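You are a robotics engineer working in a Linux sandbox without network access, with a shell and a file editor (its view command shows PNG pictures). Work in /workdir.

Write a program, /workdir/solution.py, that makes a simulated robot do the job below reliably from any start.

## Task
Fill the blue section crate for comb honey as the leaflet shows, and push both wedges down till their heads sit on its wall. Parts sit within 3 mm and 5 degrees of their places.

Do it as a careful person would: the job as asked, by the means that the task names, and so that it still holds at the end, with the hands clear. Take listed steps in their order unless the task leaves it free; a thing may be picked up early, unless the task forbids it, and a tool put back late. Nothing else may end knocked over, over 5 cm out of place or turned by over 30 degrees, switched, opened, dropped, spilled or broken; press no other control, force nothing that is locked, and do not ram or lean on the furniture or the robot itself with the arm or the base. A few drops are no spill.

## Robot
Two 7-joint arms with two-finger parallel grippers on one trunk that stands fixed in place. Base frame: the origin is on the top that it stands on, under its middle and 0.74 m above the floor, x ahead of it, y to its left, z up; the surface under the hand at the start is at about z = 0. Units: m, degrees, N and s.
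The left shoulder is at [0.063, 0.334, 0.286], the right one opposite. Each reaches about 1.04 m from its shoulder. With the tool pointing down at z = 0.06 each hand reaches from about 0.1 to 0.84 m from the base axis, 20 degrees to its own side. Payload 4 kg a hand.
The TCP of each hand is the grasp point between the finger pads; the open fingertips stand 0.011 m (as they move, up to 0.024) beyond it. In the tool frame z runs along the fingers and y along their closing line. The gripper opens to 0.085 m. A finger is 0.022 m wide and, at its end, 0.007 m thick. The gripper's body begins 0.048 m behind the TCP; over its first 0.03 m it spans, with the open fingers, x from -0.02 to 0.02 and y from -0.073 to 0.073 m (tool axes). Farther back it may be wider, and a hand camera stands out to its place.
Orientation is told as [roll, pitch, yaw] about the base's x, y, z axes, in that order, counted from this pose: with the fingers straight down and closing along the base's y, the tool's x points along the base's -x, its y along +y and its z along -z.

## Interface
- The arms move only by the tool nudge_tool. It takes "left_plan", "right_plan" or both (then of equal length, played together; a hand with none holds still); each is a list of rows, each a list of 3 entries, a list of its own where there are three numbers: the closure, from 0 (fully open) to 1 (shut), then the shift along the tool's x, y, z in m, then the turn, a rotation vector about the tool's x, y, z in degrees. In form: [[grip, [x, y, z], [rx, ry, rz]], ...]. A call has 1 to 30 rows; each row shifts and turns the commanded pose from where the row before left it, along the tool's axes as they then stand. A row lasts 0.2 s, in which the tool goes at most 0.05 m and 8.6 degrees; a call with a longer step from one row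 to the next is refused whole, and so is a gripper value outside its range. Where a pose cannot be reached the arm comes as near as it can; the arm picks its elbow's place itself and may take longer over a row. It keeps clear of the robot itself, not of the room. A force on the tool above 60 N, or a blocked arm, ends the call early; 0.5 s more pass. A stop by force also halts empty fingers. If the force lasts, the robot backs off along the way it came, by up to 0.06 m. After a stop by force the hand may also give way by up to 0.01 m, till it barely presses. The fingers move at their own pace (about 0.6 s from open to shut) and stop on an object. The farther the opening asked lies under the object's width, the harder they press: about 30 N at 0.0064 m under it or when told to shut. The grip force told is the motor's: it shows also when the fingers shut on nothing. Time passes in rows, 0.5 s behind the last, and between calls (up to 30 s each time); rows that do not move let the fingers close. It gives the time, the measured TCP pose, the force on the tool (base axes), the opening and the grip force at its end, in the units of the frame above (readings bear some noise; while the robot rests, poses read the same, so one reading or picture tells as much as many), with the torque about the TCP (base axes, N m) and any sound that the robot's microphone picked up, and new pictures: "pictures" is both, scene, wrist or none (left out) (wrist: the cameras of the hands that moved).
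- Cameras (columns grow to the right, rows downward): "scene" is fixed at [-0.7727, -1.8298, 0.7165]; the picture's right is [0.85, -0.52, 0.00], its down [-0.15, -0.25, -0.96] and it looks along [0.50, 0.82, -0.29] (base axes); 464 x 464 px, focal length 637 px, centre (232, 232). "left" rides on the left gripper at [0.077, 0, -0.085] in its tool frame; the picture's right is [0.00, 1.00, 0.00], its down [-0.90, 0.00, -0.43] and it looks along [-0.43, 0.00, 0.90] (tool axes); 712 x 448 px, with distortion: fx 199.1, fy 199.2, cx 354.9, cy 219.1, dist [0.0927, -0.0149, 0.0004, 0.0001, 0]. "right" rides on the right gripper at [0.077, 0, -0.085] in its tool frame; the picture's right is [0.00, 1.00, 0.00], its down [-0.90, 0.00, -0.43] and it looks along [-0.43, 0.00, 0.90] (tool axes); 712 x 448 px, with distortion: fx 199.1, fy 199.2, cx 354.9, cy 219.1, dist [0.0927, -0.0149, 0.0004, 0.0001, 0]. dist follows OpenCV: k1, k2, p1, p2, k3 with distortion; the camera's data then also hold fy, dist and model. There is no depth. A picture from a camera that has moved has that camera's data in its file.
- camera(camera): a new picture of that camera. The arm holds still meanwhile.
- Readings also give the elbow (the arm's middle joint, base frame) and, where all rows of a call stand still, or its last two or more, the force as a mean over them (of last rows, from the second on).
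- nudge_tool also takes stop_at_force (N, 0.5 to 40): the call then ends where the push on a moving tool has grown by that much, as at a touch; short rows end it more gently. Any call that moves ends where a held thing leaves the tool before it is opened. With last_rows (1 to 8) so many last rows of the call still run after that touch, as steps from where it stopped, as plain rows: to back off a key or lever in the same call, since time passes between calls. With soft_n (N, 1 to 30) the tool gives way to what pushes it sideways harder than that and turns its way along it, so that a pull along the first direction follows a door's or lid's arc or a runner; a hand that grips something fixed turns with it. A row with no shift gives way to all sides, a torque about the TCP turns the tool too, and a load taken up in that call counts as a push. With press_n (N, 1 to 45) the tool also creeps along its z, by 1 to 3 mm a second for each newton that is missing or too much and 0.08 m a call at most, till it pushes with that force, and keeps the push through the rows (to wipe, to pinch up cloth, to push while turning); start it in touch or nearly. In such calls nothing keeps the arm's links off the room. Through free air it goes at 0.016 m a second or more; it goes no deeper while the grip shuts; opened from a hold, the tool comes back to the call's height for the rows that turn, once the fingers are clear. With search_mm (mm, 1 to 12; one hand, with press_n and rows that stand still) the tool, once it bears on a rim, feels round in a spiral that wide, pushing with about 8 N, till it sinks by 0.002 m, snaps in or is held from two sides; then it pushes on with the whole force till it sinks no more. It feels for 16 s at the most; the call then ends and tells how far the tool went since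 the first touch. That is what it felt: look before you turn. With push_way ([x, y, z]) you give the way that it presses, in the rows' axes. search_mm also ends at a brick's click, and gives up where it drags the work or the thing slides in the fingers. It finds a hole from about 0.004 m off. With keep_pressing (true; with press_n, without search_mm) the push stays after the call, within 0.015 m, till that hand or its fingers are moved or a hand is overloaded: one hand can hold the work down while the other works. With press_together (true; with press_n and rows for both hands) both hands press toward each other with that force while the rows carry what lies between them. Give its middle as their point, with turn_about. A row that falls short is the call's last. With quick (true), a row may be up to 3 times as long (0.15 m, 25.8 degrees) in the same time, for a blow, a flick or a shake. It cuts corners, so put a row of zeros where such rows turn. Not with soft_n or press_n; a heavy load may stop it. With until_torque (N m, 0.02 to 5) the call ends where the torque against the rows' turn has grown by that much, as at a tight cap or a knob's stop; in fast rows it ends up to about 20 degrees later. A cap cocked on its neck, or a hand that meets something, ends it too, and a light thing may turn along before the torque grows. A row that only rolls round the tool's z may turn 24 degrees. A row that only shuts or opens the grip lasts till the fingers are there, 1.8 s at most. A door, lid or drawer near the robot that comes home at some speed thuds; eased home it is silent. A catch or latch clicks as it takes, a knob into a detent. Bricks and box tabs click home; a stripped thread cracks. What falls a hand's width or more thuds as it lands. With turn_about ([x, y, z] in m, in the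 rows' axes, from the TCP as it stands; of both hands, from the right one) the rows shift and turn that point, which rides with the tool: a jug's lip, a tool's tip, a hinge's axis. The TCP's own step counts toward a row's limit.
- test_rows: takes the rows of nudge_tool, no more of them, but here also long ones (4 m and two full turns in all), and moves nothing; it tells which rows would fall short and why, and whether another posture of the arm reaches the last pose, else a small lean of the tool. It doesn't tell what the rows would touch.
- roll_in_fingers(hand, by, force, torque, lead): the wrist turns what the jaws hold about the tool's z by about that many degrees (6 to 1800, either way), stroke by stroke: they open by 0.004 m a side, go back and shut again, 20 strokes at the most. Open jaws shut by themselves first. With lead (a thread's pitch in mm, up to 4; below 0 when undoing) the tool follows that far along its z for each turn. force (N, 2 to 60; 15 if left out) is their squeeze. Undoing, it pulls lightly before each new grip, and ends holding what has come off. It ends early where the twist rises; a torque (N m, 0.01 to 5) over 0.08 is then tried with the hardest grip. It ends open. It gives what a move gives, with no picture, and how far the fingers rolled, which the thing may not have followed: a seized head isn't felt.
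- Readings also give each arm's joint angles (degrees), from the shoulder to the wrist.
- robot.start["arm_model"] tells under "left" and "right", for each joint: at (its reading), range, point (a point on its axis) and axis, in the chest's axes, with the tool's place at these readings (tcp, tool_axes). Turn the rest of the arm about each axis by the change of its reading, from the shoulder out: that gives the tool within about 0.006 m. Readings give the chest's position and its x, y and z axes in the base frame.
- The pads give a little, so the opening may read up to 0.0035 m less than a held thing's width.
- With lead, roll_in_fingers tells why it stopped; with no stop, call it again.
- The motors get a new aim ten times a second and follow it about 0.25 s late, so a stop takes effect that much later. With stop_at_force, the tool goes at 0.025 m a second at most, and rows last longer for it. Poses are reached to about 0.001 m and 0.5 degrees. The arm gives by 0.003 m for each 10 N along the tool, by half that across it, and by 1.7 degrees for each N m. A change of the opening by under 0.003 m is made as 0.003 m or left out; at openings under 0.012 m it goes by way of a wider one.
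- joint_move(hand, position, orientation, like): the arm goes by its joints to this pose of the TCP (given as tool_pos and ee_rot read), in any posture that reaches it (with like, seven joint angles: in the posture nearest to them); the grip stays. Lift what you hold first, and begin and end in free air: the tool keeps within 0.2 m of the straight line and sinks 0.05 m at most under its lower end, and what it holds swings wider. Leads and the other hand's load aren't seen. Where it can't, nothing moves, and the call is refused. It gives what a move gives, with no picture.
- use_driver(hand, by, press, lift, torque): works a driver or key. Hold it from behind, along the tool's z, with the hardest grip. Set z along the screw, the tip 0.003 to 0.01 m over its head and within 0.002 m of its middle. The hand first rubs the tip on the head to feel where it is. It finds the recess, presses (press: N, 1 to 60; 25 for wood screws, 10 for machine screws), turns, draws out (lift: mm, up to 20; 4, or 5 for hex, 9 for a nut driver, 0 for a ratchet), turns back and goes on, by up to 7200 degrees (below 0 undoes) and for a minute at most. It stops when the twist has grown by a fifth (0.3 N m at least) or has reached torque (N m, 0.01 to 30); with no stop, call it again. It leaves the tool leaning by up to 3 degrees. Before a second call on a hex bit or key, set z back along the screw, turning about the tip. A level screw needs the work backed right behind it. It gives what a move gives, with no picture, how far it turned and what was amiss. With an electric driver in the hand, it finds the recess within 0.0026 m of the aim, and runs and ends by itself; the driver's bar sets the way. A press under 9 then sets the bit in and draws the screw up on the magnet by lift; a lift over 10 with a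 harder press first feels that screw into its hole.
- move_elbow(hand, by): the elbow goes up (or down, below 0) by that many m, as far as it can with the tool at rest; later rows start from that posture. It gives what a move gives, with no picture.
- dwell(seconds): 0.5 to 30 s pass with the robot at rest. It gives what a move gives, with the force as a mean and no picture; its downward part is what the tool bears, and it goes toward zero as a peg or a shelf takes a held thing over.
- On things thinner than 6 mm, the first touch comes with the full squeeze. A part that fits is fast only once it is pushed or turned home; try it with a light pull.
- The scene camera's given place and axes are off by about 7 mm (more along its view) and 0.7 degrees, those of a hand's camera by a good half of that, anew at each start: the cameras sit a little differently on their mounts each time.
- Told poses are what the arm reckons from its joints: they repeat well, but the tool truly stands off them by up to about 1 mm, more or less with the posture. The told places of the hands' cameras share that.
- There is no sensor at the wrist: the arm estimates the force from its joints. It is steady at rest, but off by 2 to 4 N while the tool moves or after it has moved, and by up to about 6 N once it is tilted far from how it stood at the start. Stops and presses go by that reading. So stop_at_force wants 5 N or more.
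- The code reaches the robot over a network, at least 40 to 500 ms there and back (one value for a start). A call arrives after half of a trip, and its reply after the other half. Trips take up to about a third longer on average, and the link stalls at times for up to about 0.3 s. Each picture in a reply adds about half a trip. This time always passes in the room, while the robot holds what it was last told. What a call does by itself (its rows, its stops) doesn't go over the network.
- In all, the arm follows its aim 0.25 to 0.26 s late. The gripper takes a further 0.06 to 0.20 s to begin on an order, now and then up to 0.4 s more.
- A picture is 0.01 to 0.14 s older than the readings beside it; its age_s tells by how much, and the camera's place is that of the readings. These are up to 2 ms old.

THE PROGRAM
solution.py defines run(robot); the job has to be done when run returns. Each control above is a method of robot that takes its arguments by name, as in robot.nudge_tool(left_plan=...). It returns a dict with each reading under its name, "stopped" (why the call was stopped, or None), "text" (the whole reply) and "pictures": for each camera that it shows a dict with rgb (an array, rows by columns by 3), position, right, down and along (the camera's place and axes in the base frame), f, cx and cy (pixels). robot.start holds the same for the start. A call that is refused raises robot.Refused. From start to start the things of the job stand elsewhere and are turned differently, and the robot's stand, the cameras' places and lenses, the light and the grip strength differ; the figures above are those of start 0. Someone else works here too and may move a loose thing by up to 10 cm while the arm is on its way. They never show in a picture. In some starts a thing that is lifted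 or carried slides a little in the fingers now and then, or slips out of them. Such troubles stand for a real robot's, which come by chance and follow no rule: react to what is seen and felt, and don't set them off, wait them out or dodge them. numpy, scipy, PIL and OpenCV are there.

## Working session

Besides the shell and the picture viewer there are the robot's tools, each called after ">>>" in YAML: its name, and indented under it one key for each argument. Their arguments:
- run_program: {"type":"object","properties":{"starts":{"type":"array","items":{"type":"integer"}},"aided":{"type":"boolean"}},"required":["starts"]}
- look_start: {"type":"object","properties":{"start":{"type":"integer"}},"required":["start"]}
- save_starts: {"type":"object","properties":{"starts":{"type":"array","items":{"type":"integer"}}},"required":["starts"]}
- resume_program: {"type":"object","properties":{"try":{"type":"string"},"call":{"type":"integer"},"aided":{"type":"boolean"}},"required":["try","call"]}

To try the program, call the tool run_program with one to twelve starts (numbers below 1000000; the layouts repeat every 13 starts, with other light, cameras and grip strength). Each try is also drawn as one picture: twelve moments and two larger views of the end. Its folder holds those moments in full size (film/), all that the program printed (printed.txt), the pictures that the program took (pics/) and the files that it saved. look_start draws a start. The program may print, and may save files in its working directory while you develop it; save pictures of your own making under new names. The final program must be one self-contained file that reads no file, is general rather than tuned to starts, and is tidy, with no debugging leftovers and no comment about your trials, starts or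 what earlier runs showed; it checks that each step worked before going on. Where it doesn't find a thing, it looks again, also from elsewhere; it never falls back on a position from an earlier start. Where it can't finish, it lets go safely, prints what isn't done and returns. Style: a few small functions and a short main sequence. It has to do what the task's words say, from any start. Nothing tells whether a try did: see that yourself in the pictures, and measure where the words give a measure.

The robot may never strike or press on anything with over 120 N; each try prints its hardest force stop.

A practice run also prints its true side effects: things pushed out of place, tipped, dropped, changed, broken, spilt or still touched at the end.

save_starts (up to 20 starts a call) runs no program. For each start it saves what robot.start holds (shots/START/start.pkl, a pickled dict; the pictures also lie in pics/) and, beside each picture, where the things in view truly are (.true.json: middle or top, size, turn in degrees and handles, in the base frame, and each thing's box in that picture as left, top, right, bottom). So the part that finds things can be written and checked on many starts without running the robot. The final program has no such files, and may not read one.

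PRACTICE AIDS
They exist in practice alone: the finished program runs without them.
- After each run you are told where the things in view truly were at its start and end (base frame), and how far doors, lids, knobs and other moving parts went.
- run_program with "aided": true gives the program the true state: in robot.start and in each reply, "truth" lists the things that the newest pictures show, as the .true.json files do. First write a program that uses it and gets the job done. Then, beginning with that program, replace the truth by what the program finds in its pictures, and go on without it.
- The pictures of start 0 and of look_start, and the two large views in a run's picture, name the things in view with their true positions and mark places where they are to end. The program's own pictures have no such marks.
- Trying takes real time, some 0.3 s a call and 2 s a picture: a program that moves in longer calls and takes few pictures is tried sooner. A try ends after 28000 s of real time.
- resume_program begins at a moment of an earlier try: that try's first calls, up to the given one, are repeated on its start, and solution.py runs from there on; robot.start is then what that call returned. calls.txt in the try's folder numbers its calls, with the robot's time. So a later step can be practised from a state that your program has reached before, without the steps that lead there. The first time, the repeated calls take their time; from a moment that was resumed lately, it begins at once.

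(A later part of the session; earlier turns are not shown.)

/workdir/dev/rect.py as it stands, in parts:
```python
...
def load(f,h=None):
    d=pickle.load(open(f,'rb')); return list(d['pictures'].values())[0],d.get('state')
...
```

>>> run_program:
  starts: [520,521,522,523,524,525,526,528,529,530]

```text
start 520: the program ran to its end; ended at 753 s after 413 calls; force stops 0; side effects: none; picture: runs/027_start520/film.png
truly, at the start (base frame, m): section crate middle [0.216, -0.371, 0.038], turned 90.0 degrees; slotted separator middle [0.238, -0.698, 0.047], turned -80.0 degrees; honey section middle [0.01, -0.211, 0.054], turned -78.0 degrees; honey section middle [0.094, -0.151, 0.054], turned -90.0 degrees; honey section middle [0.192, -0.138, 0.054], turned -95.0 degrees; honey section middle [0.284, -0.156, 0.054], turned -74.0 degrees; follower board middle [0.287, -0.689, 0.078], turned -80.0 degrees; wedge middle [0.123, -0.543, 0.051], turned -93.0 degrees; wedge middle [0.118, -0.612, 0.051], turned -93.0 degrees; wedge rack middle [0.119, -0.577, 0.03], turned -93.0 degrees; board rack middle [0.263, -0.693, 0.021], turned -80.0 degrees; section crate leaflet middle [0.483, -0.357, 0.133], turned -82.0 degrees
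truly, at the end (base frame, m): section crate middle [0.215, -0.373, 0.038], turned 91.0 degrees; slotted separator middle [0.204, -0.373, 0.051], turned -89.0 degrees; honey section middle [0.178, -0.429, 0.059], turned 91.0 degrees; honey section middle [0.177, -0.319, 0.059], turned -89.0 degrees; honey section middle [0.267, -0.311, 0.129], turned -91.0 degrees; honey section middle [0.231, -0.426, 0.059], turned -89.0 degrees; follower board middle [0.287, -0.689, 0.078], turned -80.0 degrees; wedge middle [0.123, -0.543, 0.051], turned -93.0 degrees; wedge middle [0.118, -0.612, 0.051], turned -93.0 degrees; wedge rack middle [0.119, -0.577, 0.03], turned -93.0 degrees; board rack middle [0.263, -0.693, 0.021], turned -80.0 degrees
truly, parts that move: yellow fittings box lid flap turns from 90 (shut) to 0 (open) degrees: 0 at the start, 0 to 0 on the way, 0 at the end; yellow fittings box right lid wing turns from 90 (shut) to 0 (open) degrees: 0 at the start, 0 to 0 on the way, 0 at the end; yellow fittings box lid turns from 90 (shut) to 0 (open) degrees: 0 at the start, 0 to 0 on the way, 0 at the end; yellow fittings box right back ear turns from 90 (shut) to 0 (open) degrees: 0 at the start, 0 to 0 on the way, 0 at the end
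Trouble: the section slipped out
Trouble: the section slipped out
Trouble: no hand can take the section
Trouble: no hand can take the section
Trouble: no hand can take the section
Not done: a section of the front row, the follower, a wedge, a wedge

start 521: the program ran to its end; ended at 981 s after 460 calls; force stops 0; side effects: none; picture: runs/027_start521/film.png
truly, at the start (base frame, m): section crate middle [0.162, 0.058, 0.038], turned -90.0 degrees; slotted separator middle [0.181, -0.211, 0.047], turned -74.0 degrees; honey section middle [0.217, 0.392, 0.054], turned 63.0 degrees; honey section middle [0.04, 0.224, 0.054], turned -6.0 degrees; honey section middle [0.23, 0.27, 0.054], turned 8.0 degrees; honey section middle [-0.001, 0.095, 0.054], turned -6.0 degrees; follower board middle [0.229, -0.198, 0.078], turned -74.0 degrees; wedge middle [0.028, -0.147, 0.051], turned -112.0 degrees; wedge middle [0.002, -0.212, 0.051], turned -112.0 degrees; section crate leaflet middle [0.423, 0.104, 0.133], turned -85.0 degrees; board rack middle [0.205, -0.204, 0.021], turned -74.0 degrees
truly, at the end (base frame, m): section crate middle [0.161, 0.059, 0.038], turned -90.0 degrees; slotted separator middle [0.172, 0.06, 0.051], turned 90.0 degrees; honey section middle [0.147, 0.004, 0.059], turned -90.0 degrees; honey section middle [0.197, 0.114, 0.059], turned 90.0 degrees; honey section middle [0.146, 0.113, 0.059], turned 90.0 degrees; honey section middle [0.198, 0.004, 0.059], turned 90.0 degrees; follower board middle [0.118, 0.059, 0.073], turned -90.0 degrees; wedge middle [0.103, -0.007, 0.064], turned -90.0 degrees; wedge middle [0.102, 0.124, 0.064], turned -90.0 degrees; scrap tray middle [0.075, 0.655, 0.015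], turned -90.0 degrees; yellow fittings box left lid wing middle [0.015, -0.652, 0.002], turned to 0.0 degrees (shut 90.0, open 0.0); yellow fittings box lid middle [0.115, -0.655, 0.002], turned to 0.0 degrees (shut 90.0, open 0.0); yellow fittings box lid flap middle [0.115, -0.564, 0.002], turned to 0.0 degrees (shut 90.0, open 0.0); yellow fittings box back wall middle [0.115, -0.751, 0.002], turned to -0.0 degrees (shut 90.0, open 0.0); yellow fittings box left back ear middle [0.005, -0.751, 0.002], turned to 0.0 degrees (shut 90.0, open 0.0); yellow fittings box right lid wing middle [0.215, -0.652, 0.002], turned to 0.0 degrees (shut 90.0, open 0.0)
truly, parts that move: yellow fittings box right lid wing turns from 90 (shut) to 0 (open) degrees: 0 at the start, 0 to 0 on the way, 0 at the end; yellow fittings box left lid wing turns from 90 (shut) to 0 (open) degrees: 0 at the start, 0 to 0 on the way, 0 at the end; yellow fittings box lid turns from 90 (shut) to 0 (open) degrees: 0 at the start, 0 to 0 on the way, 0 at the end; yellow fittings box lid flap turns from 90 (shut) to 0 (open) degrees: 0 at the start, 0 to 0 on the way, 0 at the end; yellow fittings box back wall turns from 90 (shut) to 0 (open) degrees: -0 at the start, -0 to -0 on the way, -0 at the end; yellow fittings box left back ear turns from 90 (shut) to 0 (open) degrees: 0 at the start, 0 to 0 on the way, 0 at the end; yellow fittings box right back ear turns from 90 (shut) to 0 (open) degrees: 0 at the start, 0 to 0 on the way, 0 at the end
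The crate is filled and wedged.

start 522: the program ran to its end; ended at 920 s after 450 calls; force stops 0; side effects: none; picture: runs/027_start522/film.png
truly, at the start (base frame, m): section crate middle [0.215, 0.462, 0.038], turned 91.0 degrees; slotted separator middle [0.178, 0.804, 0.047], turned 86.0 degrees; honey section middle [0.344, 0.485, 0.054], turned -107.0 degrees; honey section middle [0.35, 0.272, 0.054], turned -47.0 degrees; honey section middle [0.196, 0.231, 0.054], turned 89.0 degrees; honey section middle [0.054, 0.167, 0.054], turned -30.0 degrees; follower board middle [0.128, 0.807, 0.078], turned 86.0 degrees; wedge middle [0.366, 0.649, 0.051], turned 86.0 degrees; wedge middle [0.371, 0.718, 0.051], turned 86.0 degrees; scrap tray middle [0.275, -0.105, 0.015], turned 90.0 degrees; wedge rack middle [0.371, 0.683, 0.03], turned 86.0 degrees
truly, at the end (base frame, m): section crate middle [0.218, 0.461, 0.038], turned 90.0 degrees; slotted separator middle [0.207, 0.461, 0.051], turned 90.0 degrees; honey section middle [0.181, 0.515, 0.059], turned -90.0 degrees; honey section middle [0.232, 0.516, 0.059], turned -90.0 degrees; honey section middle [0.233, 0.406, 0.059], turned 90.0 degrees; honey section middle [0.181, 0.406, 0.059], turned 90.0 degrees; follower board middle [0.262, 0.462, 0.073], turned 90.0 degrees; wedge middle [0.278, 0.397, 0.064], turned 90.0 degrees; wedge middle [0.277, 0.526, 0.064], turned 90.0 degrees; section crate leaflet middle [-0.068, 0.608, 0.133], turned 96.0 degrees; new disc middle [0.205, -0.575, 0.009], turned 160.0 degrees; board rack middle [0.153, 0.805, 0.021], turned 86.0 degrees; cracked disc middle [0.335, -0.575, 0.009], turned 50.0 degrees; wedge rack middle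 [0.371, 0.683, 0.03], turned 86.0 degrees
truly, parts that move: yellow fittings box lid flap turns from 90 (shut) to 0 (open) degrees: 0 at the start, 0 to 0 on the way, 0 at the end; yellow fittings box right lid wing turns from 90 (shut) to 0 (open) degrees: 0 at the start, 0 to 0 on the way, 0 at the end; yellow fittings box lid turns from 90 (shut) to 0 (open) degrees: 0 at the start, 0 to 0 on the way, 0 at the end; yellow fittings box left lid wing turns from 90 (shut) to 0 (open) degrees: 0 at the start, 0 to 0 on the way, 0 at the end
The crate is filled and wedged.

start 523: the program ran to its end; ended at 928 s after 520 calls; force stops 0; side effects: none; picture: runs/027_start523/film.png
truly, at the start (base frame, m): section crate middle [0.201, -0.294, 0.038], turned 88.0 degrees; slotted separator middle [0.228, -0.003, 0.047], turned 81.0 degrees; honey section middle [0.108, -0.637, 0.054], turned -72.0 degrees; honey section middle [0.293, -0.519, 0.054], turned 173.0 degrees; honey section middle [0.373, -0.312, 0.054], turned 42.0 degrees; honey section middle [0.049, -0.482, 0.054], turned -82.0 degrees; follower board middle [0.178, 0.005, 0.078], turned 81.0 degrees; wedge middle [0.373, -0.078, 0.051], turned 91.0 degrees; wedge middle [0.372, -0.008, 0.051], turned 91.0 degrees; wedge rack middle [0.375, -0.043, 0.03], turned 91.0 degrees; scrap tray middle [0.275, -0.905, 0.015], turned 90.0 degrees; board rack middle [0.203, 0.001, 0.021], turned 81.0 degrees
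truly, at the end (base frame, m): section crate middle [0.202, -0.293, 0.038], turned 88.0 degrees; slotted separator middle [0.191, -0.293, 0.051], turned 88.0 degrees; honey section middle [0.215, -0.348, 0.059], turned -92.0 degrees; honey section middle [0.164, -0.347, 0.059], turned 89.0 degrees; honey section middle [0.218, -0.24, 0.059], turned 88.0 degrees; honey section middle [0.167, -0.237, 0.059], turned 88.0 degrees; follower board middle [0.246, -0.294, 0.073], turned 88.0 degrees; wedge middle [0.26, -0.36, 0.064], turned 88.0 degrees; wedge middle [0.264, -0.23, 0.064], turned 88.0 degrees; fittings box leaflet middle [-0.094, 0.55, 0.133], turned 90.0 degrees; yellow fittings box middle [0.235, 0.602, 0.002], turned 180.0 degrees; yellow fittings box back wall middle [0.235, 0.501, 0.002], turned to -0.0 degrees (shut 90.0, open 0.0); yellow fittings box right lid wing middle [0.135, 0.402, 0.002], turned to 0.0 degrees (shut 90.0, open 0.0); section crate leaflet middle [-0.113, -0.347, 0.133], turned 89.0 degrees; yellow fittings box lid middle [0.235, 0.405, 0.002], turned to 0.0 degrees (shut 90.0, open 0.0); yellow fittings box left side middle [0.346, 0.602, 0.002], turned to 0.0 degrees (shut 90.0, open 0.0)
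truly, parts that move: yellow fittings box left back ear turns from 90 (shut) to 0 (open) degrees: 0 at the start, 0 to 0 on the way, 0 at the end; yellow fittings box left side turns from 90 (shut) to 0 (open) degrees: 0 at the start, 0 to 0 on the way, 0 at the end; yellow fittings box left lid wing turns from 90 (shut) to 0 (open) degrees: 0 at the start, 0 to 0 on the way, 0 at the end; yellow fittings box back wall turns from 90 (shut) to 0 (open) degrees: -0 at the start, -0 to -0 on the way, -0 at the end; yellow fittings box lid turns from 90 (shut) to 0 (open) degrees: 0 at the start, 0 to 0 on the way, 0 at the end; yellow fittings box right side turns from 90 (shut) to 0 (open) degrees: 0 at the start, 0 to 0 on the way, 0 at the end; yellow fittings box right lid wing turns from 90 (shut) to 0 (open) degrees: 0 at the start, 0 to 0 on the way, 0 at the end; yellow fittings box right front ear turns from 90 (shut) to 0 (open) degrees: -0 at the start, -0 to -0 on the way, -0 at the end
Trouble: a wedge doesn't stay in its place
The crate is filled and wedged.

start 524: the program ran to its end; ended at 931 s after 511 calls; force stops 0; side effects: none; picture: runs/027_start524/film.png
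truly, at the start (base frame, m): section crate middle [0.207, -0.338, 0.038], turned 93.0 degrees; slotted separator middle [0.18, -0.062, 0.047], turned 71.0 degrees; honey section middle [0.372, -0.55, 0.054], turned 75.0 degrees; honey section middle [0.362, -0.285, 0.054], turned -43.0 degrees; honey section middle [0.21, -0.562, 0.054], turned 3.0 degrees; honey section middle [0.067, -0.468, 0.054], turned 73.0 degrees; follower board middle [0.132, -0.046, 0.078], turned 71.0 degrees; wedge middle [0.319, -0.106, 0.051], turned 58.0 degrees; wedge middle [0.355, -0.046, 0.051], turned 58.0 degrees; wedge rack middle [0.339, -0.077, 0.03], turned 58.0 degrees
truly, at the end (base frame, m): section crate middle [0.207, -0.338, 0.038], turned 93.0 degrees; slotted separator middle [0.196, -0.338, 0.051], turned 93.0 degrees; honey section middle [0.225, -0.392, 0.059], turned 93.0 degrees; honey section middle [0.219, -0.284, 0.059], turned -87.0 degrees; honey section middle [0.168, -0.284, 0.059], turned 93.0 degrees; honey section middle [0.173, -0.393, 0.059], turned 93.0 degrees; follower board middle [0.251, -0.335, 0.073], turned -87.0 degrees; wedge middle [0.263, -0.27, 0.064], turned 93.0 degrees; wedge middle [0.27, -0.399, 0.064], turned 93.0 degrees; fittings box leaflet middle [-0.094, 0.55, 0.133], turned 90.0 degrees; yellow fittings box right side middle [0.124, 0.602, 0.002], turned to 0.0 degrees (shut 90.0, open 0.0); yellow fittings box right front ear middle [0.124, 0.704, 0.002], turned to -0.0 degrees (shut 90.0, open 0.0); yellow fittings box right back ear middle [0.125, 0.501, 0.002], turned to 0.0 degrees (shut 90.0, open 0.0); yellow fittings box middle [0.235, 0.602, 0.002], turned 180.0 degrees; yellow fittings box front wall middle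 [0.235, 0.702, 0.002], turned to -0.0 degrees (shut 90.0, open 0.0); yellow fittings box inner wall middle [0.235, 0.757, 0.002], turned to 0.0 degrees (shut 90.0, open 0.0)
truly, parts that move: yellow fittings box left back ear turns from 90 (shut) to 0 (open) degrees: 0 at the start, 0 to 0 on the way, 0 at the end; yellow fittings box left side turns from 90 (shut) to 0 (open) degrees: 0 at the start, 0 to 0 on the way, 0 at the end; yellow fittings box left lid wing turns from 90 (shut) to 0 (open) degrees: 0 at the start, 0 to 0 on the way, 0 at the end; yellow fittings box back wall turns from 90 (shut) to 0 (open) degrees: -0 at the start, -0 to -0 on the way, -0 at the end; yellow fittings box left front ear turns from 90 (shut) to 0 (open) degrees: -0 at the start, -0 to -0 on the way, -0 at the end; yellow fittings box right side turns from 90 (shut) to 0 (open) degrees: 0 at the start, 0 to 0 on the way, 0 at the end; yellow fittings box right front ear turns from 90 (shut) to 0 (open) degrees: -0 at the start, -0 to -0 on the way, -0 at the end; yellow fittings box right back ear turns from 90 (shut) to 0 (open) degrees: 0 at the start, 0 to 0 on the way, 0 at the end
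Trouble: the follower slipped out
The crate is filled and wedged.

start 525: the program ran to its end; ended at 602 s after 265 calls; force stops 0; side effects: none; picture: runs/027_start525/film.png
truly, at the start (base frame, m): section crate middle [0.587, 0.178, 0.038], turned 44.0 degrees; slotted separator middle [0.628, 0.498, 0.047], turned 59.0 degrees; honey section middle [0.418, -0.05, 0.054], turned 71.0 degrees; honey section middle [0.351, 0.063, 0.054], turned -137.0 degrees; honey section middle [0.385, 0.25, 0.054], turned 70.0 degrees; honey section middle [0.508, 0.347, 0.054], turned 131.0 degrees; follower board middle [0.585, 0.523, 0.078], turned 59.0 degrees; wedge middle [0.635, 0.372, 0.051], turned 30.0 degrees; wedge middle [0.696, 0.408, 0.051], turned 30.0 degrees; section crate leaflet middle [0.332, 0.579, 0.133], turned 47.0 degrees; board rack middle [0.606, 0.51, 0.021], turned 59.0 degrees; wedge rack middle [0.667, 0.388, 0.03], turned 30.0 degrees
truly, at the end (base frame, m): section crate middle [0.586, 0.178, 0.038], turned 44.0 degrees; slotted separator middle [0.449, 0.505, 0.002], turned -134.0 degrees; honey section middle [0.429, 0.289, 0.054], turned 56.0 degrees; honey section middle [0.351, 0.063, 0.054], turned -137.0 degrees; honey section middle [0.31, 0.283, 0.024], turned 86.0 degrees; honey section middle [0.51, 0.349, 0.054], turned 129.0 degrees; follower board middle [0.585, 0.523, 0.078], turned 59.0 degrees; wedge middle [0.635, 0.372, 0.051], turned 30.0 degrees; wedge middle [0.696, 0.408, 0.051], turned 30.0 degrees; section crate leaflet middle [0.332, 0.579, 0.133], turned 47.0 degrees; cracked disc middle [-0.17, -0.573, 0.009], turned 5.0 degrees; board rack middle [0.606, 0.51, 0.021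], turned 59.0 degrees
truly, parts that move: yellow fittings box lid flap turns from 90 (shut) to 0 (open) degrees: 0 at the start, 0 to 0 on the way, 0 at the end; yellow fittings box lid turns from 90 (shut) to 0 (open) degrees: 0 at the start, 0 to 0 on the way, 0 at the end
Trouble: the separator slipped out
Trouble: the grip missed the separator
Trouble: no hand can take the separator
Trouble: no hand can take the separator
Trouble: no hand can take the separator
Not done: the separator, a section of the back row, a section of the back row, a section of the front row, a section of the front row, the follower, a wedge, a wedge

start 526: the program ran to its end; ended at 782 s after 446 calls; force stops 0; side effects: none; picture: runs/027_start526/film.png
truly, at the start (base frame, m): section crate middle [0.267, 0.078, 0.038], turned 112.0 degrees; slotted separator middle [0.261, -0.186, 0.047], turned -105.0 degrees; honey section middle [0.087, 0.209, 0.054], turned 35.0 degrees; honey section middle [0.062, 0.108, 0.054], turned -170.0 degrees; honey section middle [0.191, 0.349, 0.054], turned -53.0 degrees; honey section middle [0.323, 0.332, 0.054], turned -155.0 degrees; follower board middle [0.309, -0.199, 0.078], turned -105.0 degrees; wedge middle [0.105, 0.013, 0.051], turned -96.0 degrees; wedge middle [0.099, -0.057, 0.051], turned -96.0 degrees; section crate leaflet middle [0.52, 0.054, 0.133], turned -89.0 degrees; board rack middle [0.285, -0.193, 0.021], turned -105.0 degrees; wedge rack middle [0.1, -0.022, 0.03], turned -96.0 degrees
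truly, at the end (base frame, m): section crate middle [0.27, 0.076, 0.038], turned 113.0 degrees; slotted separator middle [0.259, 0.073, 0.051], turned -68.0 degrees; honey section middle [0.257, 0.011, 0.059], turned -68.0 degrees; honey section middle [0.215, 0.112, 0.059], turned 112.0 degrees; honey section middle [0.262, 0.133, 0.059], turned -68.0 degrees; honey section middle [0.304, 0.031, 0.059], turned 112.0 degrees; follower board middle [0.31, 0.094, 0.073], turned -68.0 degrees; wedge middle [0.349, 0.039, 0.064], turned 112.0 degrees; wedge middle [0.3, 0.159, 0.064], turned 112.0 degrees; yellow fittings box left lid wing middle [0.064, -0.602, 0.002], turned to 0.0 degrees (shut 90.0, open 0.0); yellow fittings box left back ear middle [0.054, -0.702, 0.002], turned to 0.0 degrees (shut 90.0, open 0.0); scrap tray middle [0.125, 0.705, 0.015], turned -90.0 degrees; yellow fittings box lid middle [0.165, -0.605, 0.002], turned to 0.0 degrees (shut 90.0, open 0.0); yellow fittings box back wall middle [0.165, -0.701, 0.002], turned to -0.0 degrees (shut 90.0, open 0.0); yellow fittings box lid flap middle [0.165, -0.515, 0.002], turned to 0.0 degrees (shut 90.0, open 0.0); yellow fittings box left side middle [0.054, -0.802, 0.002], turned to 0.0 degrees (shut 90.0, open 0.0)
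truly, parts that move: yellow fittings box right lid wing turns from 90 (shut) to 0 (open) degrees: 0 at the start, 0 to 0 on the way, 0 at the end; yellow fittings box lid flap turns from 90 (shut) to 0 (open) degrees: 0 at the start, 0 to 0 on the way, 0 at the end; yellow fittings box lid turns from 90 (shut) to 0 (open) degrees: 0 at the start, 0 to 0 on the way, 0 at the end; yellow fittings box left lid wing turns from 90 (shut) to 0 (open) degrees: 0 at the start, 0 to 0 on the way, 0 at the end; yellow fittings box left back ear turns from 90 (shut) to 0 (open) degrees: 0 at the start, 0 to 0 on the way, 0 at the end; yellow fittings box back wall turns from 90 (shut) to 0 (open) degrees: -0 at the start, -0 to -0 on the way, -0 at the end; yellow fittings box left side turns from 90 (shut) to 0 (open) degrees: 0 at the start, 0 to 0 on the way, 0 at the end; yellow fittings box right back ear turns from 90 (shut) to 0 (open) degrees: 0 at the start, 0 to 0 on the way, 0 at the end
The crate is filled and wedged.

start 528: the program ran to its end; ended at 439 s after 179 calls; force stops 0; side effects: none; picture: runs/027_start528/film.png
truly, at the start (base frame, m): section crate middle [0.167, 0.547, 0.038], turned 86.0 degrees; slotted separator middle [0.137, 0.801, 0.047], turned 90.0 degrees; honey section middle [0.326, 0.46, 0.054], turned -67.0 degrees; honey section middle [0.255, 0.283, 0.054], turned 81.0 degrees; honey section middle [0.013, 0.204, 0.054], turned 90.0 degrees; honey section middle [0.009, 0.49, 0.054], turned 91.0 degrees; follower board middle [0.087, 0.801, 0.078], turned 90.0 degrees; wedge middle [0.339, 0.685, 0.051], turned 90.0 degrees; wedge middle [0.34, 0.755, 0.051], turned 90.0 degrees; section crate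 leaflet middle [-0.159, 0.593, 0.133], turned 88.0 degrees; board rack middle [0.112, 0.801, 0.021], turned 90.0 degrees; scrap tray middle [0.225, -0.055, 0.015], turned 90.0 degrees; wedge rack middle [0.341, 0.72, 0.03], turned 90.0 degrees
truly, at the end (base frame, m): section crate middle [0.166, 0.546, 0.038], turned 86.0 degrees; slotted separator middle [0.304, 0.628, 0.008], turned 120.0 degrees; honey section middle [0.326, 0.46, 0.054], turned -67.0 degrees; honey section middle [0.255, 0.283, 0.054], turned 81.0 degrees; honey section middle [0.013, 0.204, 0.054], turned 90.0 degrees; honey section middle [0.009, 0.49, 0.054], turned 91.0 degrees; follower board middle [0.087, 0.801, 0.078], turned 90.0 degrees; wedge middle [0.34, 0.685, 0.051], turned 90.0 degrees; wedge middle [0.34, 0.755, 0.051], turned 90.0 degrees; wedge rack middle [0.342, 0.72, 0.03], turned 90.0 degrees; board rack middle [0.112, 0.801, 0.021], turned 90.0 degrees; new disc middle [0.155, -0.525, 0.009], turned 160.0 degrees; cracked disc middle [0.285, -0.525, 0.009], turned 50.0 degrees
truly, parts that move: yellow fittings box lid flap turns from 90 (shut) to 0 (open) degrees: 0 at the start, 0 to 0 on the way, 0 at the end; yellow fittings box lid turns from 90 (shut) to 0 (open) degrees: 0 at the start, 0 to 0 on the way, 0 at the end
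Trouble: the separator slipped out
Trouble: the separator slipped out
Trouble: the separator slipped out
Not done: the separator, a section of the back row, a section of the back row, a section of the front row, a section of the front row, the follower, a wedge, a wedge

start 529: the program ran to its end; ended at 714 s after 428 calls; force stops 0; side effects: none; picture: runs/027_start529/film.png
truly, at the start (base frame, m): section crate middle [0.248, -0.282, 0.038], turned -173.0 degrees; slotted separator middle [0.168, -0.041, 0.047], turned 87.0 degrees; honey section middle [0.363, -0.463, 0.054], turned 96.0 degrees; honey section middle [0.069, -0.461, 0.054], turned 45.0 degrees; honey section middle [0.269, -0.461, 0.054], turned 69.0 degrees; honey section middle [0.083, -0.575, 0.054], turned 160.0 degrees; follower board middle [0.118, -0.038, 0.078], turned 87.0 degrees; wedge middle [0.282, -0.138, 0.051], turned 100.0 degrees; wedge middle [0.27, -0.069, 0.051], turned 100.0 degrees; wedge rack middle [0.278, -0.104, 0.03], turned 100.0 degrees; scrap tray middle [0.275, -0.905, 0.015], turned 90.0 degrees
truly, at the end (base frame, m): section crate middle [0.249, -0.28, 0.038], turned -174.0 degrees; slotted separator middle [0.25, -0.291, 0.051], turned 6.0 degrees; honey section middle [0.301, -0.259, 0.059], turned -174.0 degrees; honey section middle [0.193, -0.271, 0.059], turned -174.0 degrees; honey section middle [0.198, -0.322, 0.059], turned -174.0 degrees; honey section middle [0.307, -0.31, 0.059], turned -174.0 degrees; follower board middle [0.244, -0.236, 0.073], turned -174.0 degrees; wedge middle [0.177, -0.228, 0.064], turned -174.0 degrees; wedge middle [0.307, -0.214, 0.064], turned -174.0 degrees; fittings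 box leaflet middle [-0.094, 0.55, 0.133], turned 90.0 degrees; yellow fittings box right front ear middle [0.124, 0.704, 0.002], turned to -0.0 degrees (shut 90.0, open 0.0); yellow fittings box middle [0.235, 0.602, 0.002], turned 180.0 degrees; yellow fittings box front wall middle [0.235, 0.702, 0.002], turned to -0.0 degrees (shut 90.0, open 0.0); section crate leaflet middle [-0.115, -0.384, 0.133], turned 85.0 degrees; yellow fittings box back wall middle [0.235, 0.501, 0.002], turned to -0.0 degrees (shut 90.0, open 0.0); yellow fittings box right lid wing middle [0.135, 0.402, 0.002], turned to 0.0 degrees (shut 90.0, open 0.0)
truly, parts that move: yellow fittings box left back ear turns from 90 (shut) to 0 (open) degrees: 0 at the start, 0 to 0 on the way, 0 at the end; yellow fittings box left side turns from 90 (shut) to 0 (open) degrees: 0 at the start, 0 to 0 on the way, 0 at the end; yellow fittings box left lid wing turns from 90 (shut) to 0 (open) degrees: 0 at the start, 0 to 0 on the way, 0 at the end; yellow fittings box back wall turns from 90 (shut) to 0 (open) degrees: -0 at the start, -0 to -0 on the way, -0 at the end; yellow fittings box lid turns from 90 (shut) to 0 (open) degrees: 0 at the start, 0 to 0 on the way, 0 at the end; yellow fittings box right side turns from 90 (shut) to 0 (open) degrees: 0 at the start, 0 to 0 on the way, 0 at the end; yellow fittings box right front ear turns from 90 (shut) to 0 (open) degrees: -0 at the start, -0 to -0 on the way, -0 at the end; yellow fittings box front wall turns from 90 (shut) to 0 (open) degrees: -0 at the start, -0 to -0 on the way, -0 at the end
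The crate is filled and wedged.

start 530: the program ran to its end; ended at 780 s after 455 calls; force stops 0; side effects: none; picture: runs/027_start530/film.png
truly, at the start (base frame, m): section crate middle [0.197, 0.516, 0.038], turned 176.0 degrees; slotted separator middle [0.113, 0.74, 0.047], turned 112.0 degrees; honey section middle [0.338, 0.195, 0.054], turned 90.0 degrees; honey section middle [0.161, 0.224, 0.054], turned 98.0 degrees; honey section middle [0.22, 0.379, 0.054], turned 19.0 degrees; honey section middle [0.028, 0.215, 0.054], turned -141.0 degrees; follower board middle [0.067, 0.722, 0.078], turned 112.0 degrees; wedge middle [0.264, 0.685, 0.051], turned 106.0 degrees; wedge middle [0.244, 0.752, 0.051], turned 106.0 degrees; scrap tray middle [0.225, -0.155, 0.015], turned 90.0 degrees; wedge rack middle [0.256, 0.719, 0.03], turned 106.0 degrees
truly, at the end (base frame, m): section crate middle [0.199, 0.516, 0.038], turned 175.0 degrees; slotted separator middle [0.198, 0.505, 0.051], turned 175.0 degrees; honey section middle [0.254, 0.526, 0.059], turned 175.0 degrees; honey section middle [0.141, 0.484, 0.059], turned 175.0 degrees; honey section middle [0.249, 0.475, 0.059], turned -5.0 degrees; honey section middle [0.145, 0.535, 0.059], turned -5.0 degrees; follower board middle [0.202, 0.56, 0.073], turned -5.0 degrees; wedge middle [0.138, 0.581, 0.064], turned 175.0 degrees; wedge middle [0.267, 0.57, 0.064], turned 175.0 degrees; new disc middle [0.155, -0.625, 0.009], turned 160.0 degrees; board rack middle [0.09, 0.731, 0.021], turned 112.0 degrees; wedge rack middle [0.256, 0.719, 0.03], turned 106.0 degrees; section crate leaflet middle [-0.155, 0.403, 0.133], turned 94.0 degrees; cracked disc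 middle [0.285, -0.625, 0.009], turned 50.0 degrees
truly, parts that move: yellow fittings box lid flap turns from 90 (shut) to 0 (open) degrees: 0 at the start, 0 to 0 on the way, 0 at the end; yellow fittings box left lid wing turns from 90 (shut) to 0 (open) degrees: 0 at the start, 0 to 0 on the way, 0 at the end; yellow fittings box lid turns from 90 (shut) to 0 (open) degrees: 0 at the start, 0 to 0 on the way, 0 at the end; yellow fittings box right lid wing turns from 90 (shut) to 0 (open) degrees: 0 at the start, 0 to 0 on the way, 0 at the end
The crate is filled and wedged.
```

```bash
cd /workdir
for s in 520 525 528; do echo == $s; awk '{k=substr($4,1,1); if($4=="joint_move")k="J"; printf "%s%s", (NR%20==1? " " $1 "@" $2 ":":""), k} END{print ""}' runs/027_start$s/calls.txt; done; ls runs/027_start528/pics | grep png | tr '\n' ' '
```

```text
== 520
 1@1.0:nnJdcJJJdcJJdcJdcJJJ 21@42.3:JJJdcJdcJdcJdcJdcJJn 41@83.2:JdcndcnnnnJJnJJJdccn 61@114.7:dccndccndccndccndccn 81@133.2:nndccJJJnJJdcndcnnnn 101@193.1:JJnJJJJdccndccndccnd 121@227.4:ccndccndccndccnnndcc 141@260.9:JnJdcndcnnnnJJJnJdcc 161@289.9:ndccndccndccndccndcc 181@309.2:nnndccJJJJnJdcndcnnn 201@353.3:nJnJJJJdccndccndccnd 221@381.8:ccndccndccnnndccJnJJ 241@414.5:dcndcnnnnnndcJJJdcJJ 261@453.0:JndcJJJJndcJdcJdcJdc 281@484.1:JdcJdcJJnJJJJdcndcnn 301@526.8:nnJJnndcJJJJdcJJJndc 321@563.2:JJJJdcJdcJdcJdcJdcJd 341@591.5:cJJnndcdcJJJdcJJJJdc 361@645.0:JdcJdcJdcJdcJdcJJnnd 381@685.8:cdcJJJdcJJJJdcJdcJdc 401@720.5:JdcJdcJdcJJnn
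== 525
 1@2.1:nnJdcJdcJdcJdcJdcJdc 21@47.8:JJJJdcJdcJdcJJJnJdcn 41@102.6:dcnnnnJJnnnnndcJdcJn 61@133.6:dcJdcJdcJdcJdcJJJdcJ 81@167.0:dcJJJdcJdcJJJdcJdcJJ 101@247.6:nJdcndcnnnnJnJJdccnd 121@286.7:ccndccndccnnnnJJnJJJ 141@322.3:JdcndcnnnnnnndcJJdcJ 161@365.1:ndcJdcJdcJdcJdcJJJdc 181@398.6:JdcJJJdcJdcJdcJJJdcJ 201@455.6:JnndcdcJdcJdcJdcJdcJ 221@504.1:dcJJJdcJdcJJnndcdcJd 241@548.6:cJdcJdcJdcJdcJJJdcJd 261@583.0:cJJnn
== 528
 1@1.1:nnJdcJJdcJdcJdcJdcJd 21@39.6:cJdcJdcJJJJJdcJJJnJd 41@96.5:cndcnnnnnnnnnJdcdcJn 61@129.4:dcJdcJdcJdcJdcJdcJJJ 81@170.3:JJdcJJJJdcJdcJdcJdcJ 101@232.3:nJdcndcnnnnJJnnnnnJd 121@279.2:cdcJndcJdcJdcJdcJdcJ 141@314.6:dcJJJJJdcJJJJdcJdcJd 161@364.4:cJdcJnJdcndcnnnnJnn
000_left.png 000_right.png 000_scene.png 006_left.png 012_right.png 015_left.png 019_left.png 023_left.png 027_left.png 031_left.png 034_left.png 044_right.png 055_left.png 059_left.png 074_left.png 076_right.png 081_left.png 084_left.png 088_left.png 092_left.png 095_left.png 099_left.png 107_right.png 115_left.png 118_left.png 122_left.png 125_left.png 131_left.png 135_left.png 151_left.png 153_right.png 157_left.png 160_left.png 164_left.png 167_left.png 170_left.png 174_left.png 182_right.png 189_left.png 192_left.png 195_left.png 198_left.png 205_left.png 208_left.png 
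```

View /workdir/runs/027_start528/film.png

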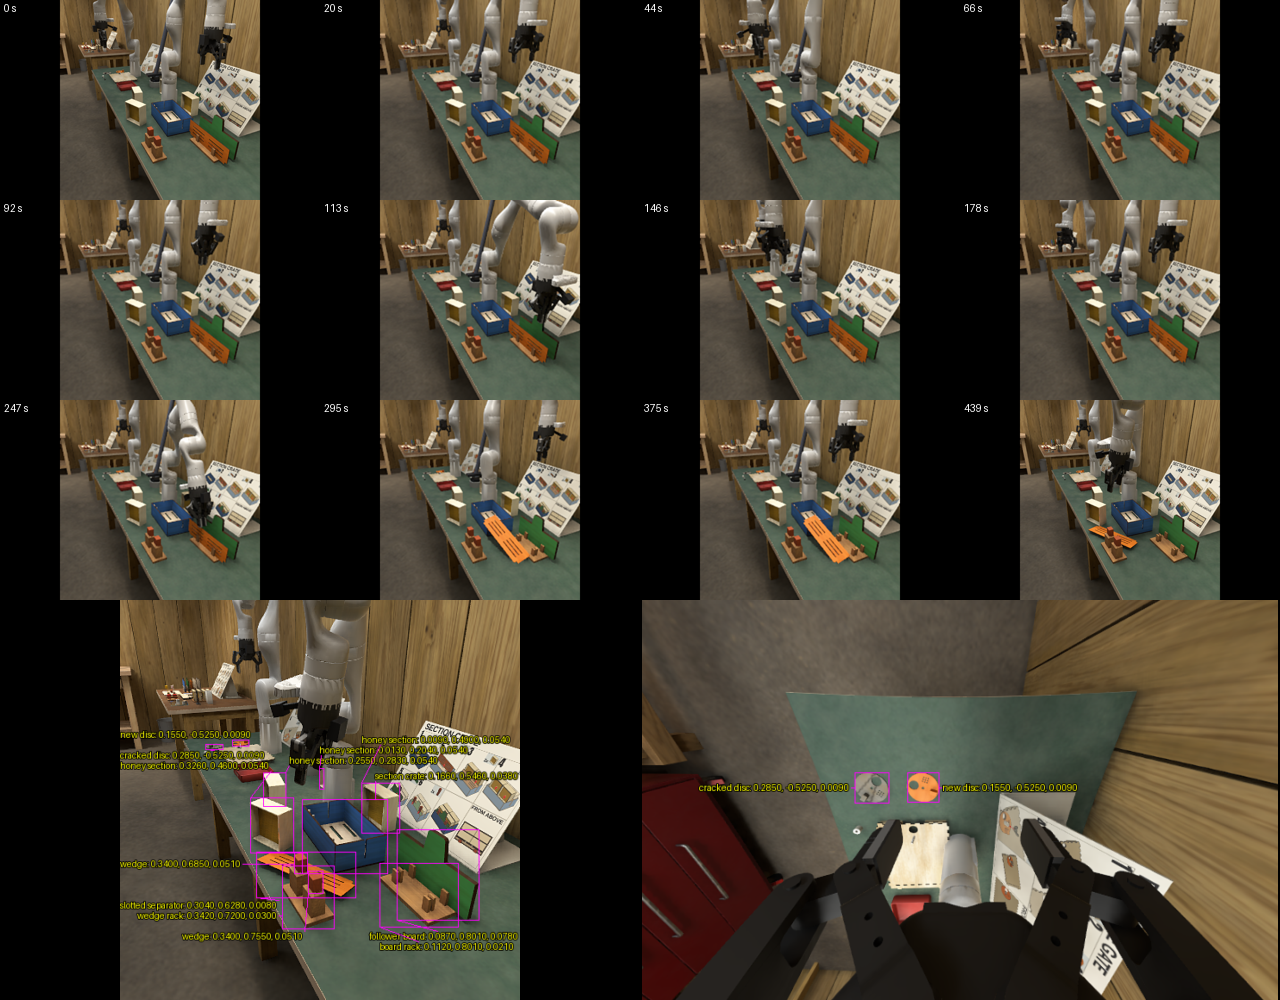

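```bash
cd /workdir; sed -n '41,56p;101,121p;164,180p' runs/027_start528/calls.txt | tr '\n' ';'; echo; sed -n '36,55p;101,160p' runs/027_start525/calls.txt | tr '\n' ';'; echo; grep -c "slipped out" runs/0[12]*/printed.txt | grep -v ":0" | sed 's/runs.//;s/.printed.txt//' | tr '\n' ' '
```

```text
41 96.5 s camera;42 100.9 s nudge_tool;43 102.2 s dwell;44 102.6 s camera;45 105.0 s nudge_tool;46 106.4 s nudge_tool;47 109.8 s nudge_tool;48 111.2 s nudge_tool;49 113.0 s nudge_tool;50 115.0 s nudge_tool;51 116.3 s nudge_tool;52 117.3 s nudge_tool;53 118.3 s nudge_tool;54 120.8 s joint_move;55 122.1 s dwell;56 122.4 s camera;101 232.3 s nudge_tool;102 241.3 s joint_move;103 242.6 s dwell;104 242.9 s camera;105 247.2 s nudge_tool;106 248.5 s dwell;107 248.8 s camera;108 251.2 s nudge_tool;109 252.5 s nudge_tool;110 255.7 s nudge_tool;111 256.9 s nudge_tool;112 261.2 s joint_move;113 263.0 s joint_move;114 264.5 s nudge_tool;115 266.7 s nudge_tool;116 267.9 s nudge_tool;117 268.9 s nudge_tool;118 270.0 s nudge_tool;119 277.5 s joint_move;120 278.8 s dwell;121 279.2 s camera;164 370.9 s camera;165 374.7 s joint_move;166 405.7 s nudge_tool;167 414.4 s joint_move;168 415.7 s dwell;169 416.0 s camera;170 420.4 s nudge_tool;171 421.8 s dwell;172 422.1 s camera;173 424.5 s nudge_tool;174 426.6 s nudge_tool;175 429.8 s nudge_tool;176 431.0 s nudge_tool;177 434.4 s joint_move;178 437.7 s nudge_tool;179 438.7 s nudge_tool;
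36 92.1 s nudge_tool;37 95.4 s joint_move;38 96.7 s dwell;39 97.0 s camera;40 101.3 s nudge_tool;41 102.6 s dwell;42 102.9 s camera;43 105.1 s nudge_tool;44 106.5 s nudge_tool;45 109.7 s nudge_tool;46 110.9 s nudge_tool;47 112.1 s joint_move;48 114.6 s joint_move;49 115.8 s nudge_tool;50 118.0 s nudge_tool;51 119.2 s nudge_tool;52 120.2 s nudge_tool;53 121.1 s nudge_tool;54 122.4 s dwell;55 122.7 s camera;101 247.6 s nudge_tool;102 253.1 s joint_move;103 254.4 s dwell;104 254.6 s camera;105 258.9 s nudge_tool;106 260.2 s dwell;107 260.5 s camera;108 262.7 s nudge_tool;109 264.6 s nudge_tool;110 268.0 s nudge_tool;111 269.2 s nudge_tool;112 272.4 s joint_move;113 273.5 s nudge_tool;114 276.7 s joint_move;115 279.9 s joint_move;116 281.2 s dwell;117 281.5 s camera;118 282.0 s camera;119 285.1 s nudge_tool;120 286.4 s dwell;121 286.7 s camera;122 287.1 s camera;123 289.3 s nudge_tool;124 290.6 s dwell;125 290.9 s camera;126 291.4 s camera;127 293.8 s nudge_tool;128 295.1 s dwell;129 295.4 s camera;130 295.8 s camera;131 297.3 s nudge_tool;132 298.5 s nudge_tool;133 300.5 s nudge_tool;134 301.7 s nudge_tool;135 306.9 s joint_move;136 309.9 s joint_move;137 311.5 s nudge_tool;138 313.3 s joint_move;139 317.1 s joint_move;140 320.8 s joint_move;141 322.3 s joint_move;142 323.6 s dwell;143 323.8 s camera;144 328.3 s nudge_tool;145 329.6 s dwell;146 329.9 s camera;147 332.3 s nudge_tool;148 338.1 s nudge_tool;149 339.7 s nudge_tool;150 341.9 s nudge_tool;151 343.1 s nudge_tool;152 348.6 s nudge_tool;153 349.7 s nudge_tool;154 350.9 s dwell;155 351.2 s camera;156 355.5 s joint_move;157 359.5 s joint_move;158 360.8 s dwell;159 361.1 s camera;160 363.6 s joint_move;
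016_start0:1 016_start12:1 016_start17:1 016_start22:1 018_start0:4 018_start11:2 018_start2:4 018_start4:1 018_start5:3 018_start6:3 018_start8:4 018_start9:4 019_start1:2 019_start10:3 019_start11:4 019_start12:4 019_start20:4 019_start3:3 019_start4:3 019_start5:2 019_start9:4 020_start0:1 020_start101:1 020_start12:2 020_start17:1 021_start207:2 022_start306:1 023_start13:2 023_start14:3 023_start15:2 023_start16:3 023_start17:2 023_start18:2 023_start19:4 023_start21:2 023_start24:2 024_start403:1 024_start404:1 024_start407:1 027_start520:2 027_start524:1 027_start525:1 027_start528:3 
```

View /workdir/runs/027_start525/film.png

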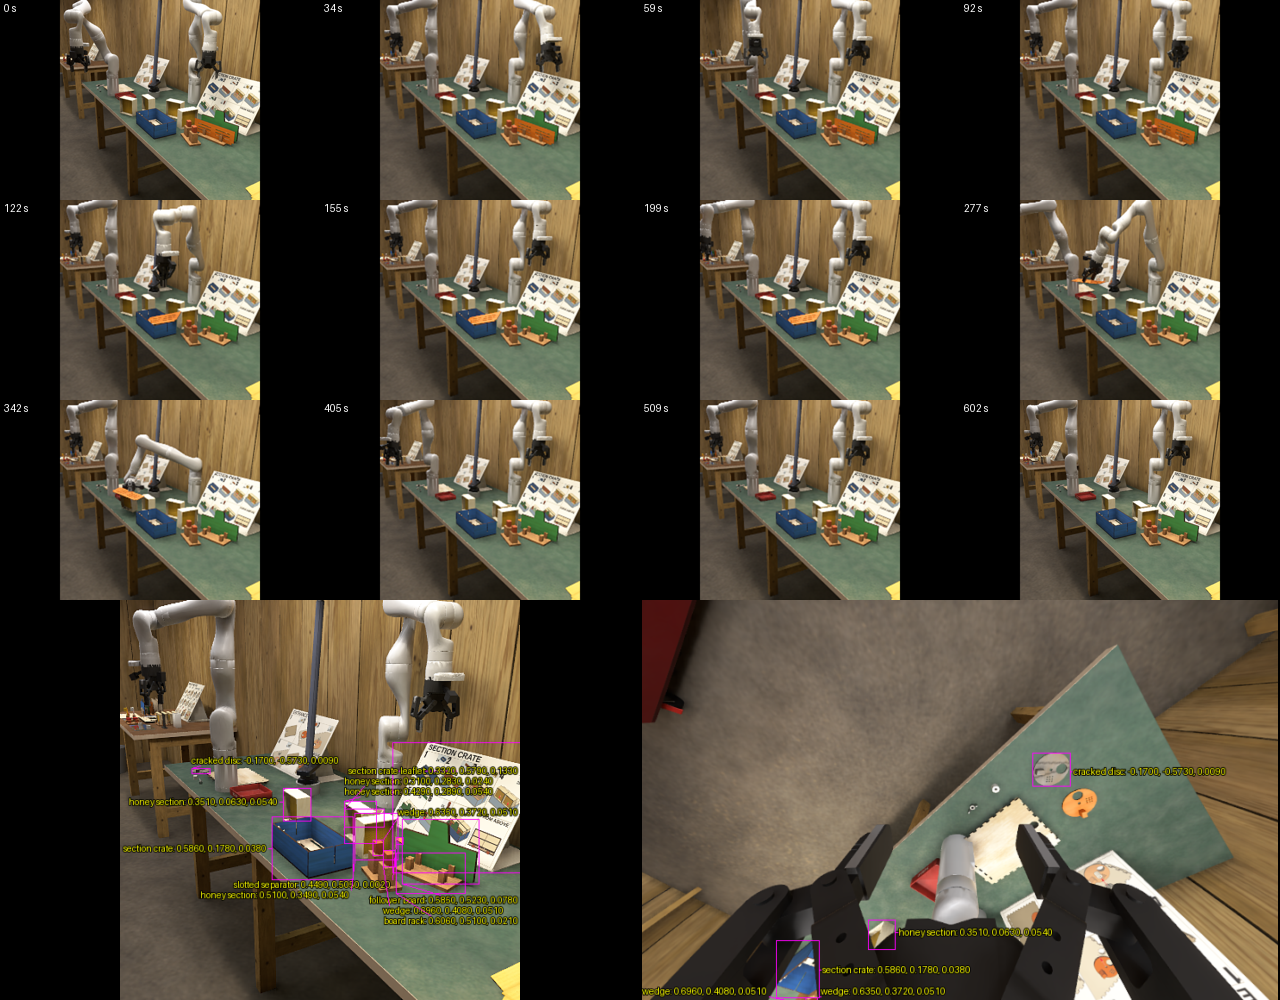

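View /workdir/runs/027_start520/film.png

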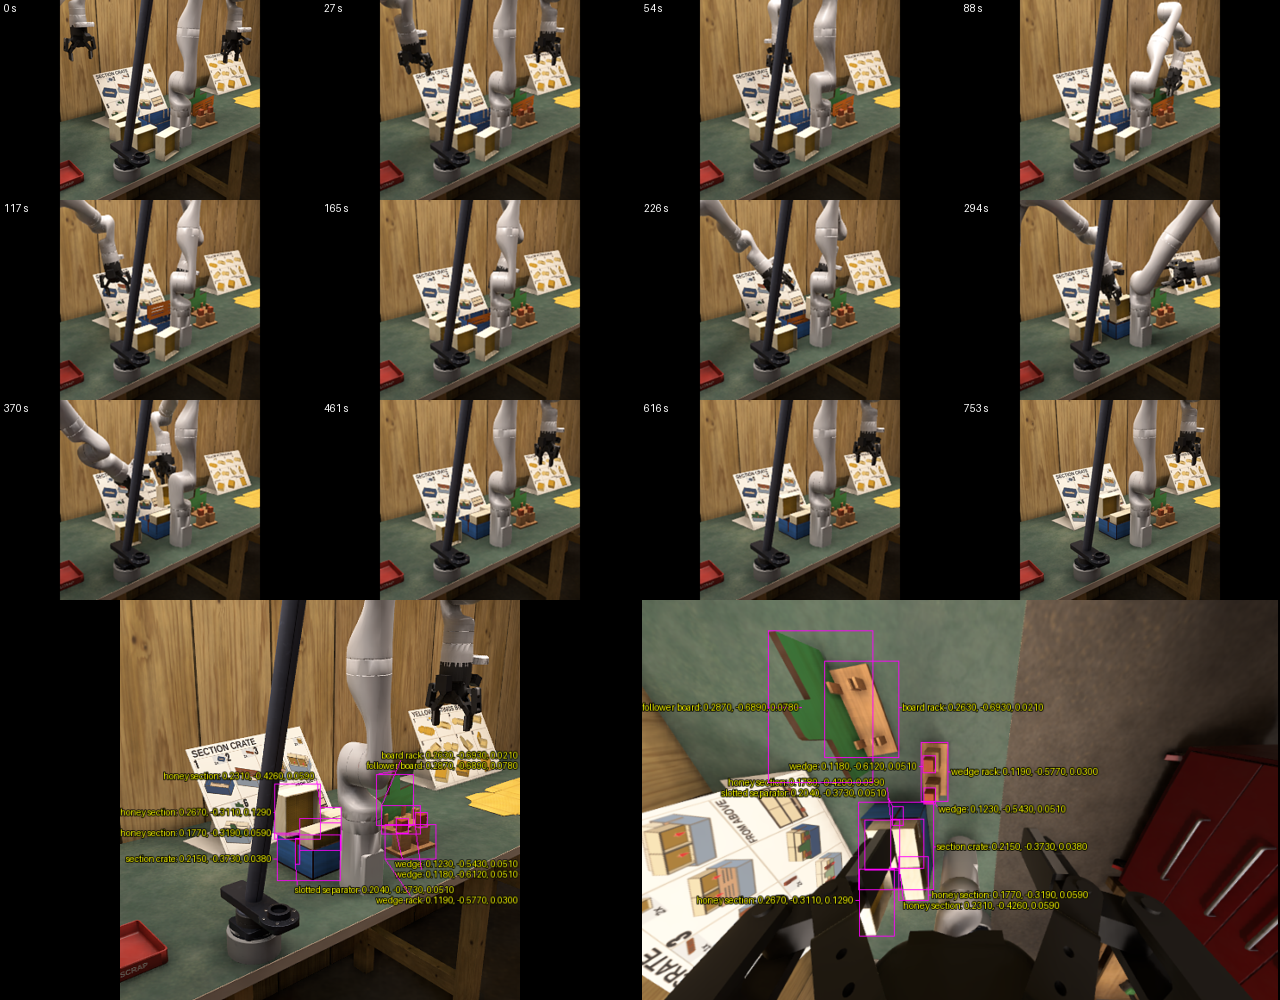

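```bash
cd /workdir; ls runs/027_start525/film; ls runs/027_start525/pics | grep png | tr '\n' ' '; python - <<'EOF'
import cv2,numpy as np,glob
P='/workdir/runs/027_start525/'
fs=sorted(glob.glob(P+'pics/*.png'))
names=[f for f in fs if 130<=int(f.split('/')[-1][:3])<=200]
print([n.split('/')[-1] for n in names])
EOF
```

```text
00_0s.png
01_34s.png
02_59s.png
03_92s.png
04_122s.png
05_155s.png
06_199s.png
07_277s.png
08_342s.png
09_405s.png
10_509s.png
11_602s.png
000_left.png 000_right.png 000_scene.png 006_left.png 010_right.png 014_left.png 017_left.png 022_left.png 025_left.png 033_right.png 037_right.png 041_right.png 050_left.png 054_left.png 070_right.png 073_left.png 078_left.png 081_left.png 085_left.png 089_left.png 092_left.png 099_right.png 102_right.png 109_left.png 112_left.png 118_right.png 121_right.png 129_left.png 132_left.png 144_left.png 145_right.png 148_left.png 149_right.png 152_left.png 153_right.png 157_left.png 158_right.png 173_left.png 176_left.png 186_right.png 191_left.png 195_left.png 198_left.png 201_left.png 204_left.png 208_left.png 213_right.png 216_right.png 222_left.png 226_left.png 229_left.png 234_right.png 242_right.png 244_left.png 247_left.png 250_left.png 253_left.png 256_left.png 259_left.png 265_right.png 268_right.png 275_right.png 277_left.png 280_left.png 283_left.png 286_left.png 289_left.png 292_left.png 298_right.png 301_right.png ['132_left.png', '144_left.png', '145_right.png', '148_left.png', '149_right.png', '152_left.png', '153_right.png', '157_left.png', '158_right.png', '173_left.png', '176_left.png', '186_right.png', '191_left.png', '195_left.png', '198_left.png']
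```

```bash
cd /workdir; python - <<'EOF'
import cv2,numpy as np,glob,json
P='/workdir/runs/027_start525/'
ims=[cv2.imread(P+'pics/'+n+'.png') for n in '157_left 158_right 173_left 176_left'.split()]
f=cv2.imread(P+'film/08_342s.png'); print(f.shape)
f=cv2.resize(f[100:330,60:400],(712,448),interpolation=cv2.INTER_CUBIC)
ims+=[f,cv2.imread(P+'pics/186_right.png')]
cv2.imwrite('/tmp/m.png',np.vstack([np.hstack(ims[i:i+2]) for i in (0,2,4)]))
for n in '157_left 173_left 176_left'.split(): print(n,json.load(open(P+'pics/'+n+'.json')))
EOF
```

```text
(400, 640, 3)
157_left {'position': [0.4175, -0.0571, 0.2506], 'right': [-0.9443, 0.3293, -0.0018], 'down': [0.3251, 0.9311, -0.1657], 'along': [-0.053, -0.157, -0.9862], 'f': 199.1, 'cx': 354.9, 'cy': 219.1, 'fy': 199.2, 'dist': [0.0927, -0.0149, 0.0004, 0.0001, 0], 'model': 'radial', 'age_s': 0.05}
173_left {'position': [0.2503, -0.0027, 0.194], 'right': [-0.0092, 0.012, 0.9999], 'down': [-0.0826, -0.9965, 0.0112], 'along': [0.9966, -0.0825, 0.0101], 'f': 199.1, 'cx': 354.9, 'cy': 219.1, 'fy': 199.2, 'dist': [0.0927, -0.0149, 0.0004, 0.0001, 0], 'model': 'radial', 'age_s': 0.023}
176_left {'position': [0.2443, -0.0017, 0.1111], 'right': [0.0023, -0.0022, 1.0], 'down': [-0.0825, -0.9966, -0.0019], 'along': [0.9966, -0.0825, -0.0025], 'f': 199.1, 'cx': 354.9, 'cy': 219.1, 'fy': 199.2, 'dist': [0.0927, -0.0149, 0.0004, 0.0001, 0], 'model': 'radial', 'age_s': 0.037}
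```

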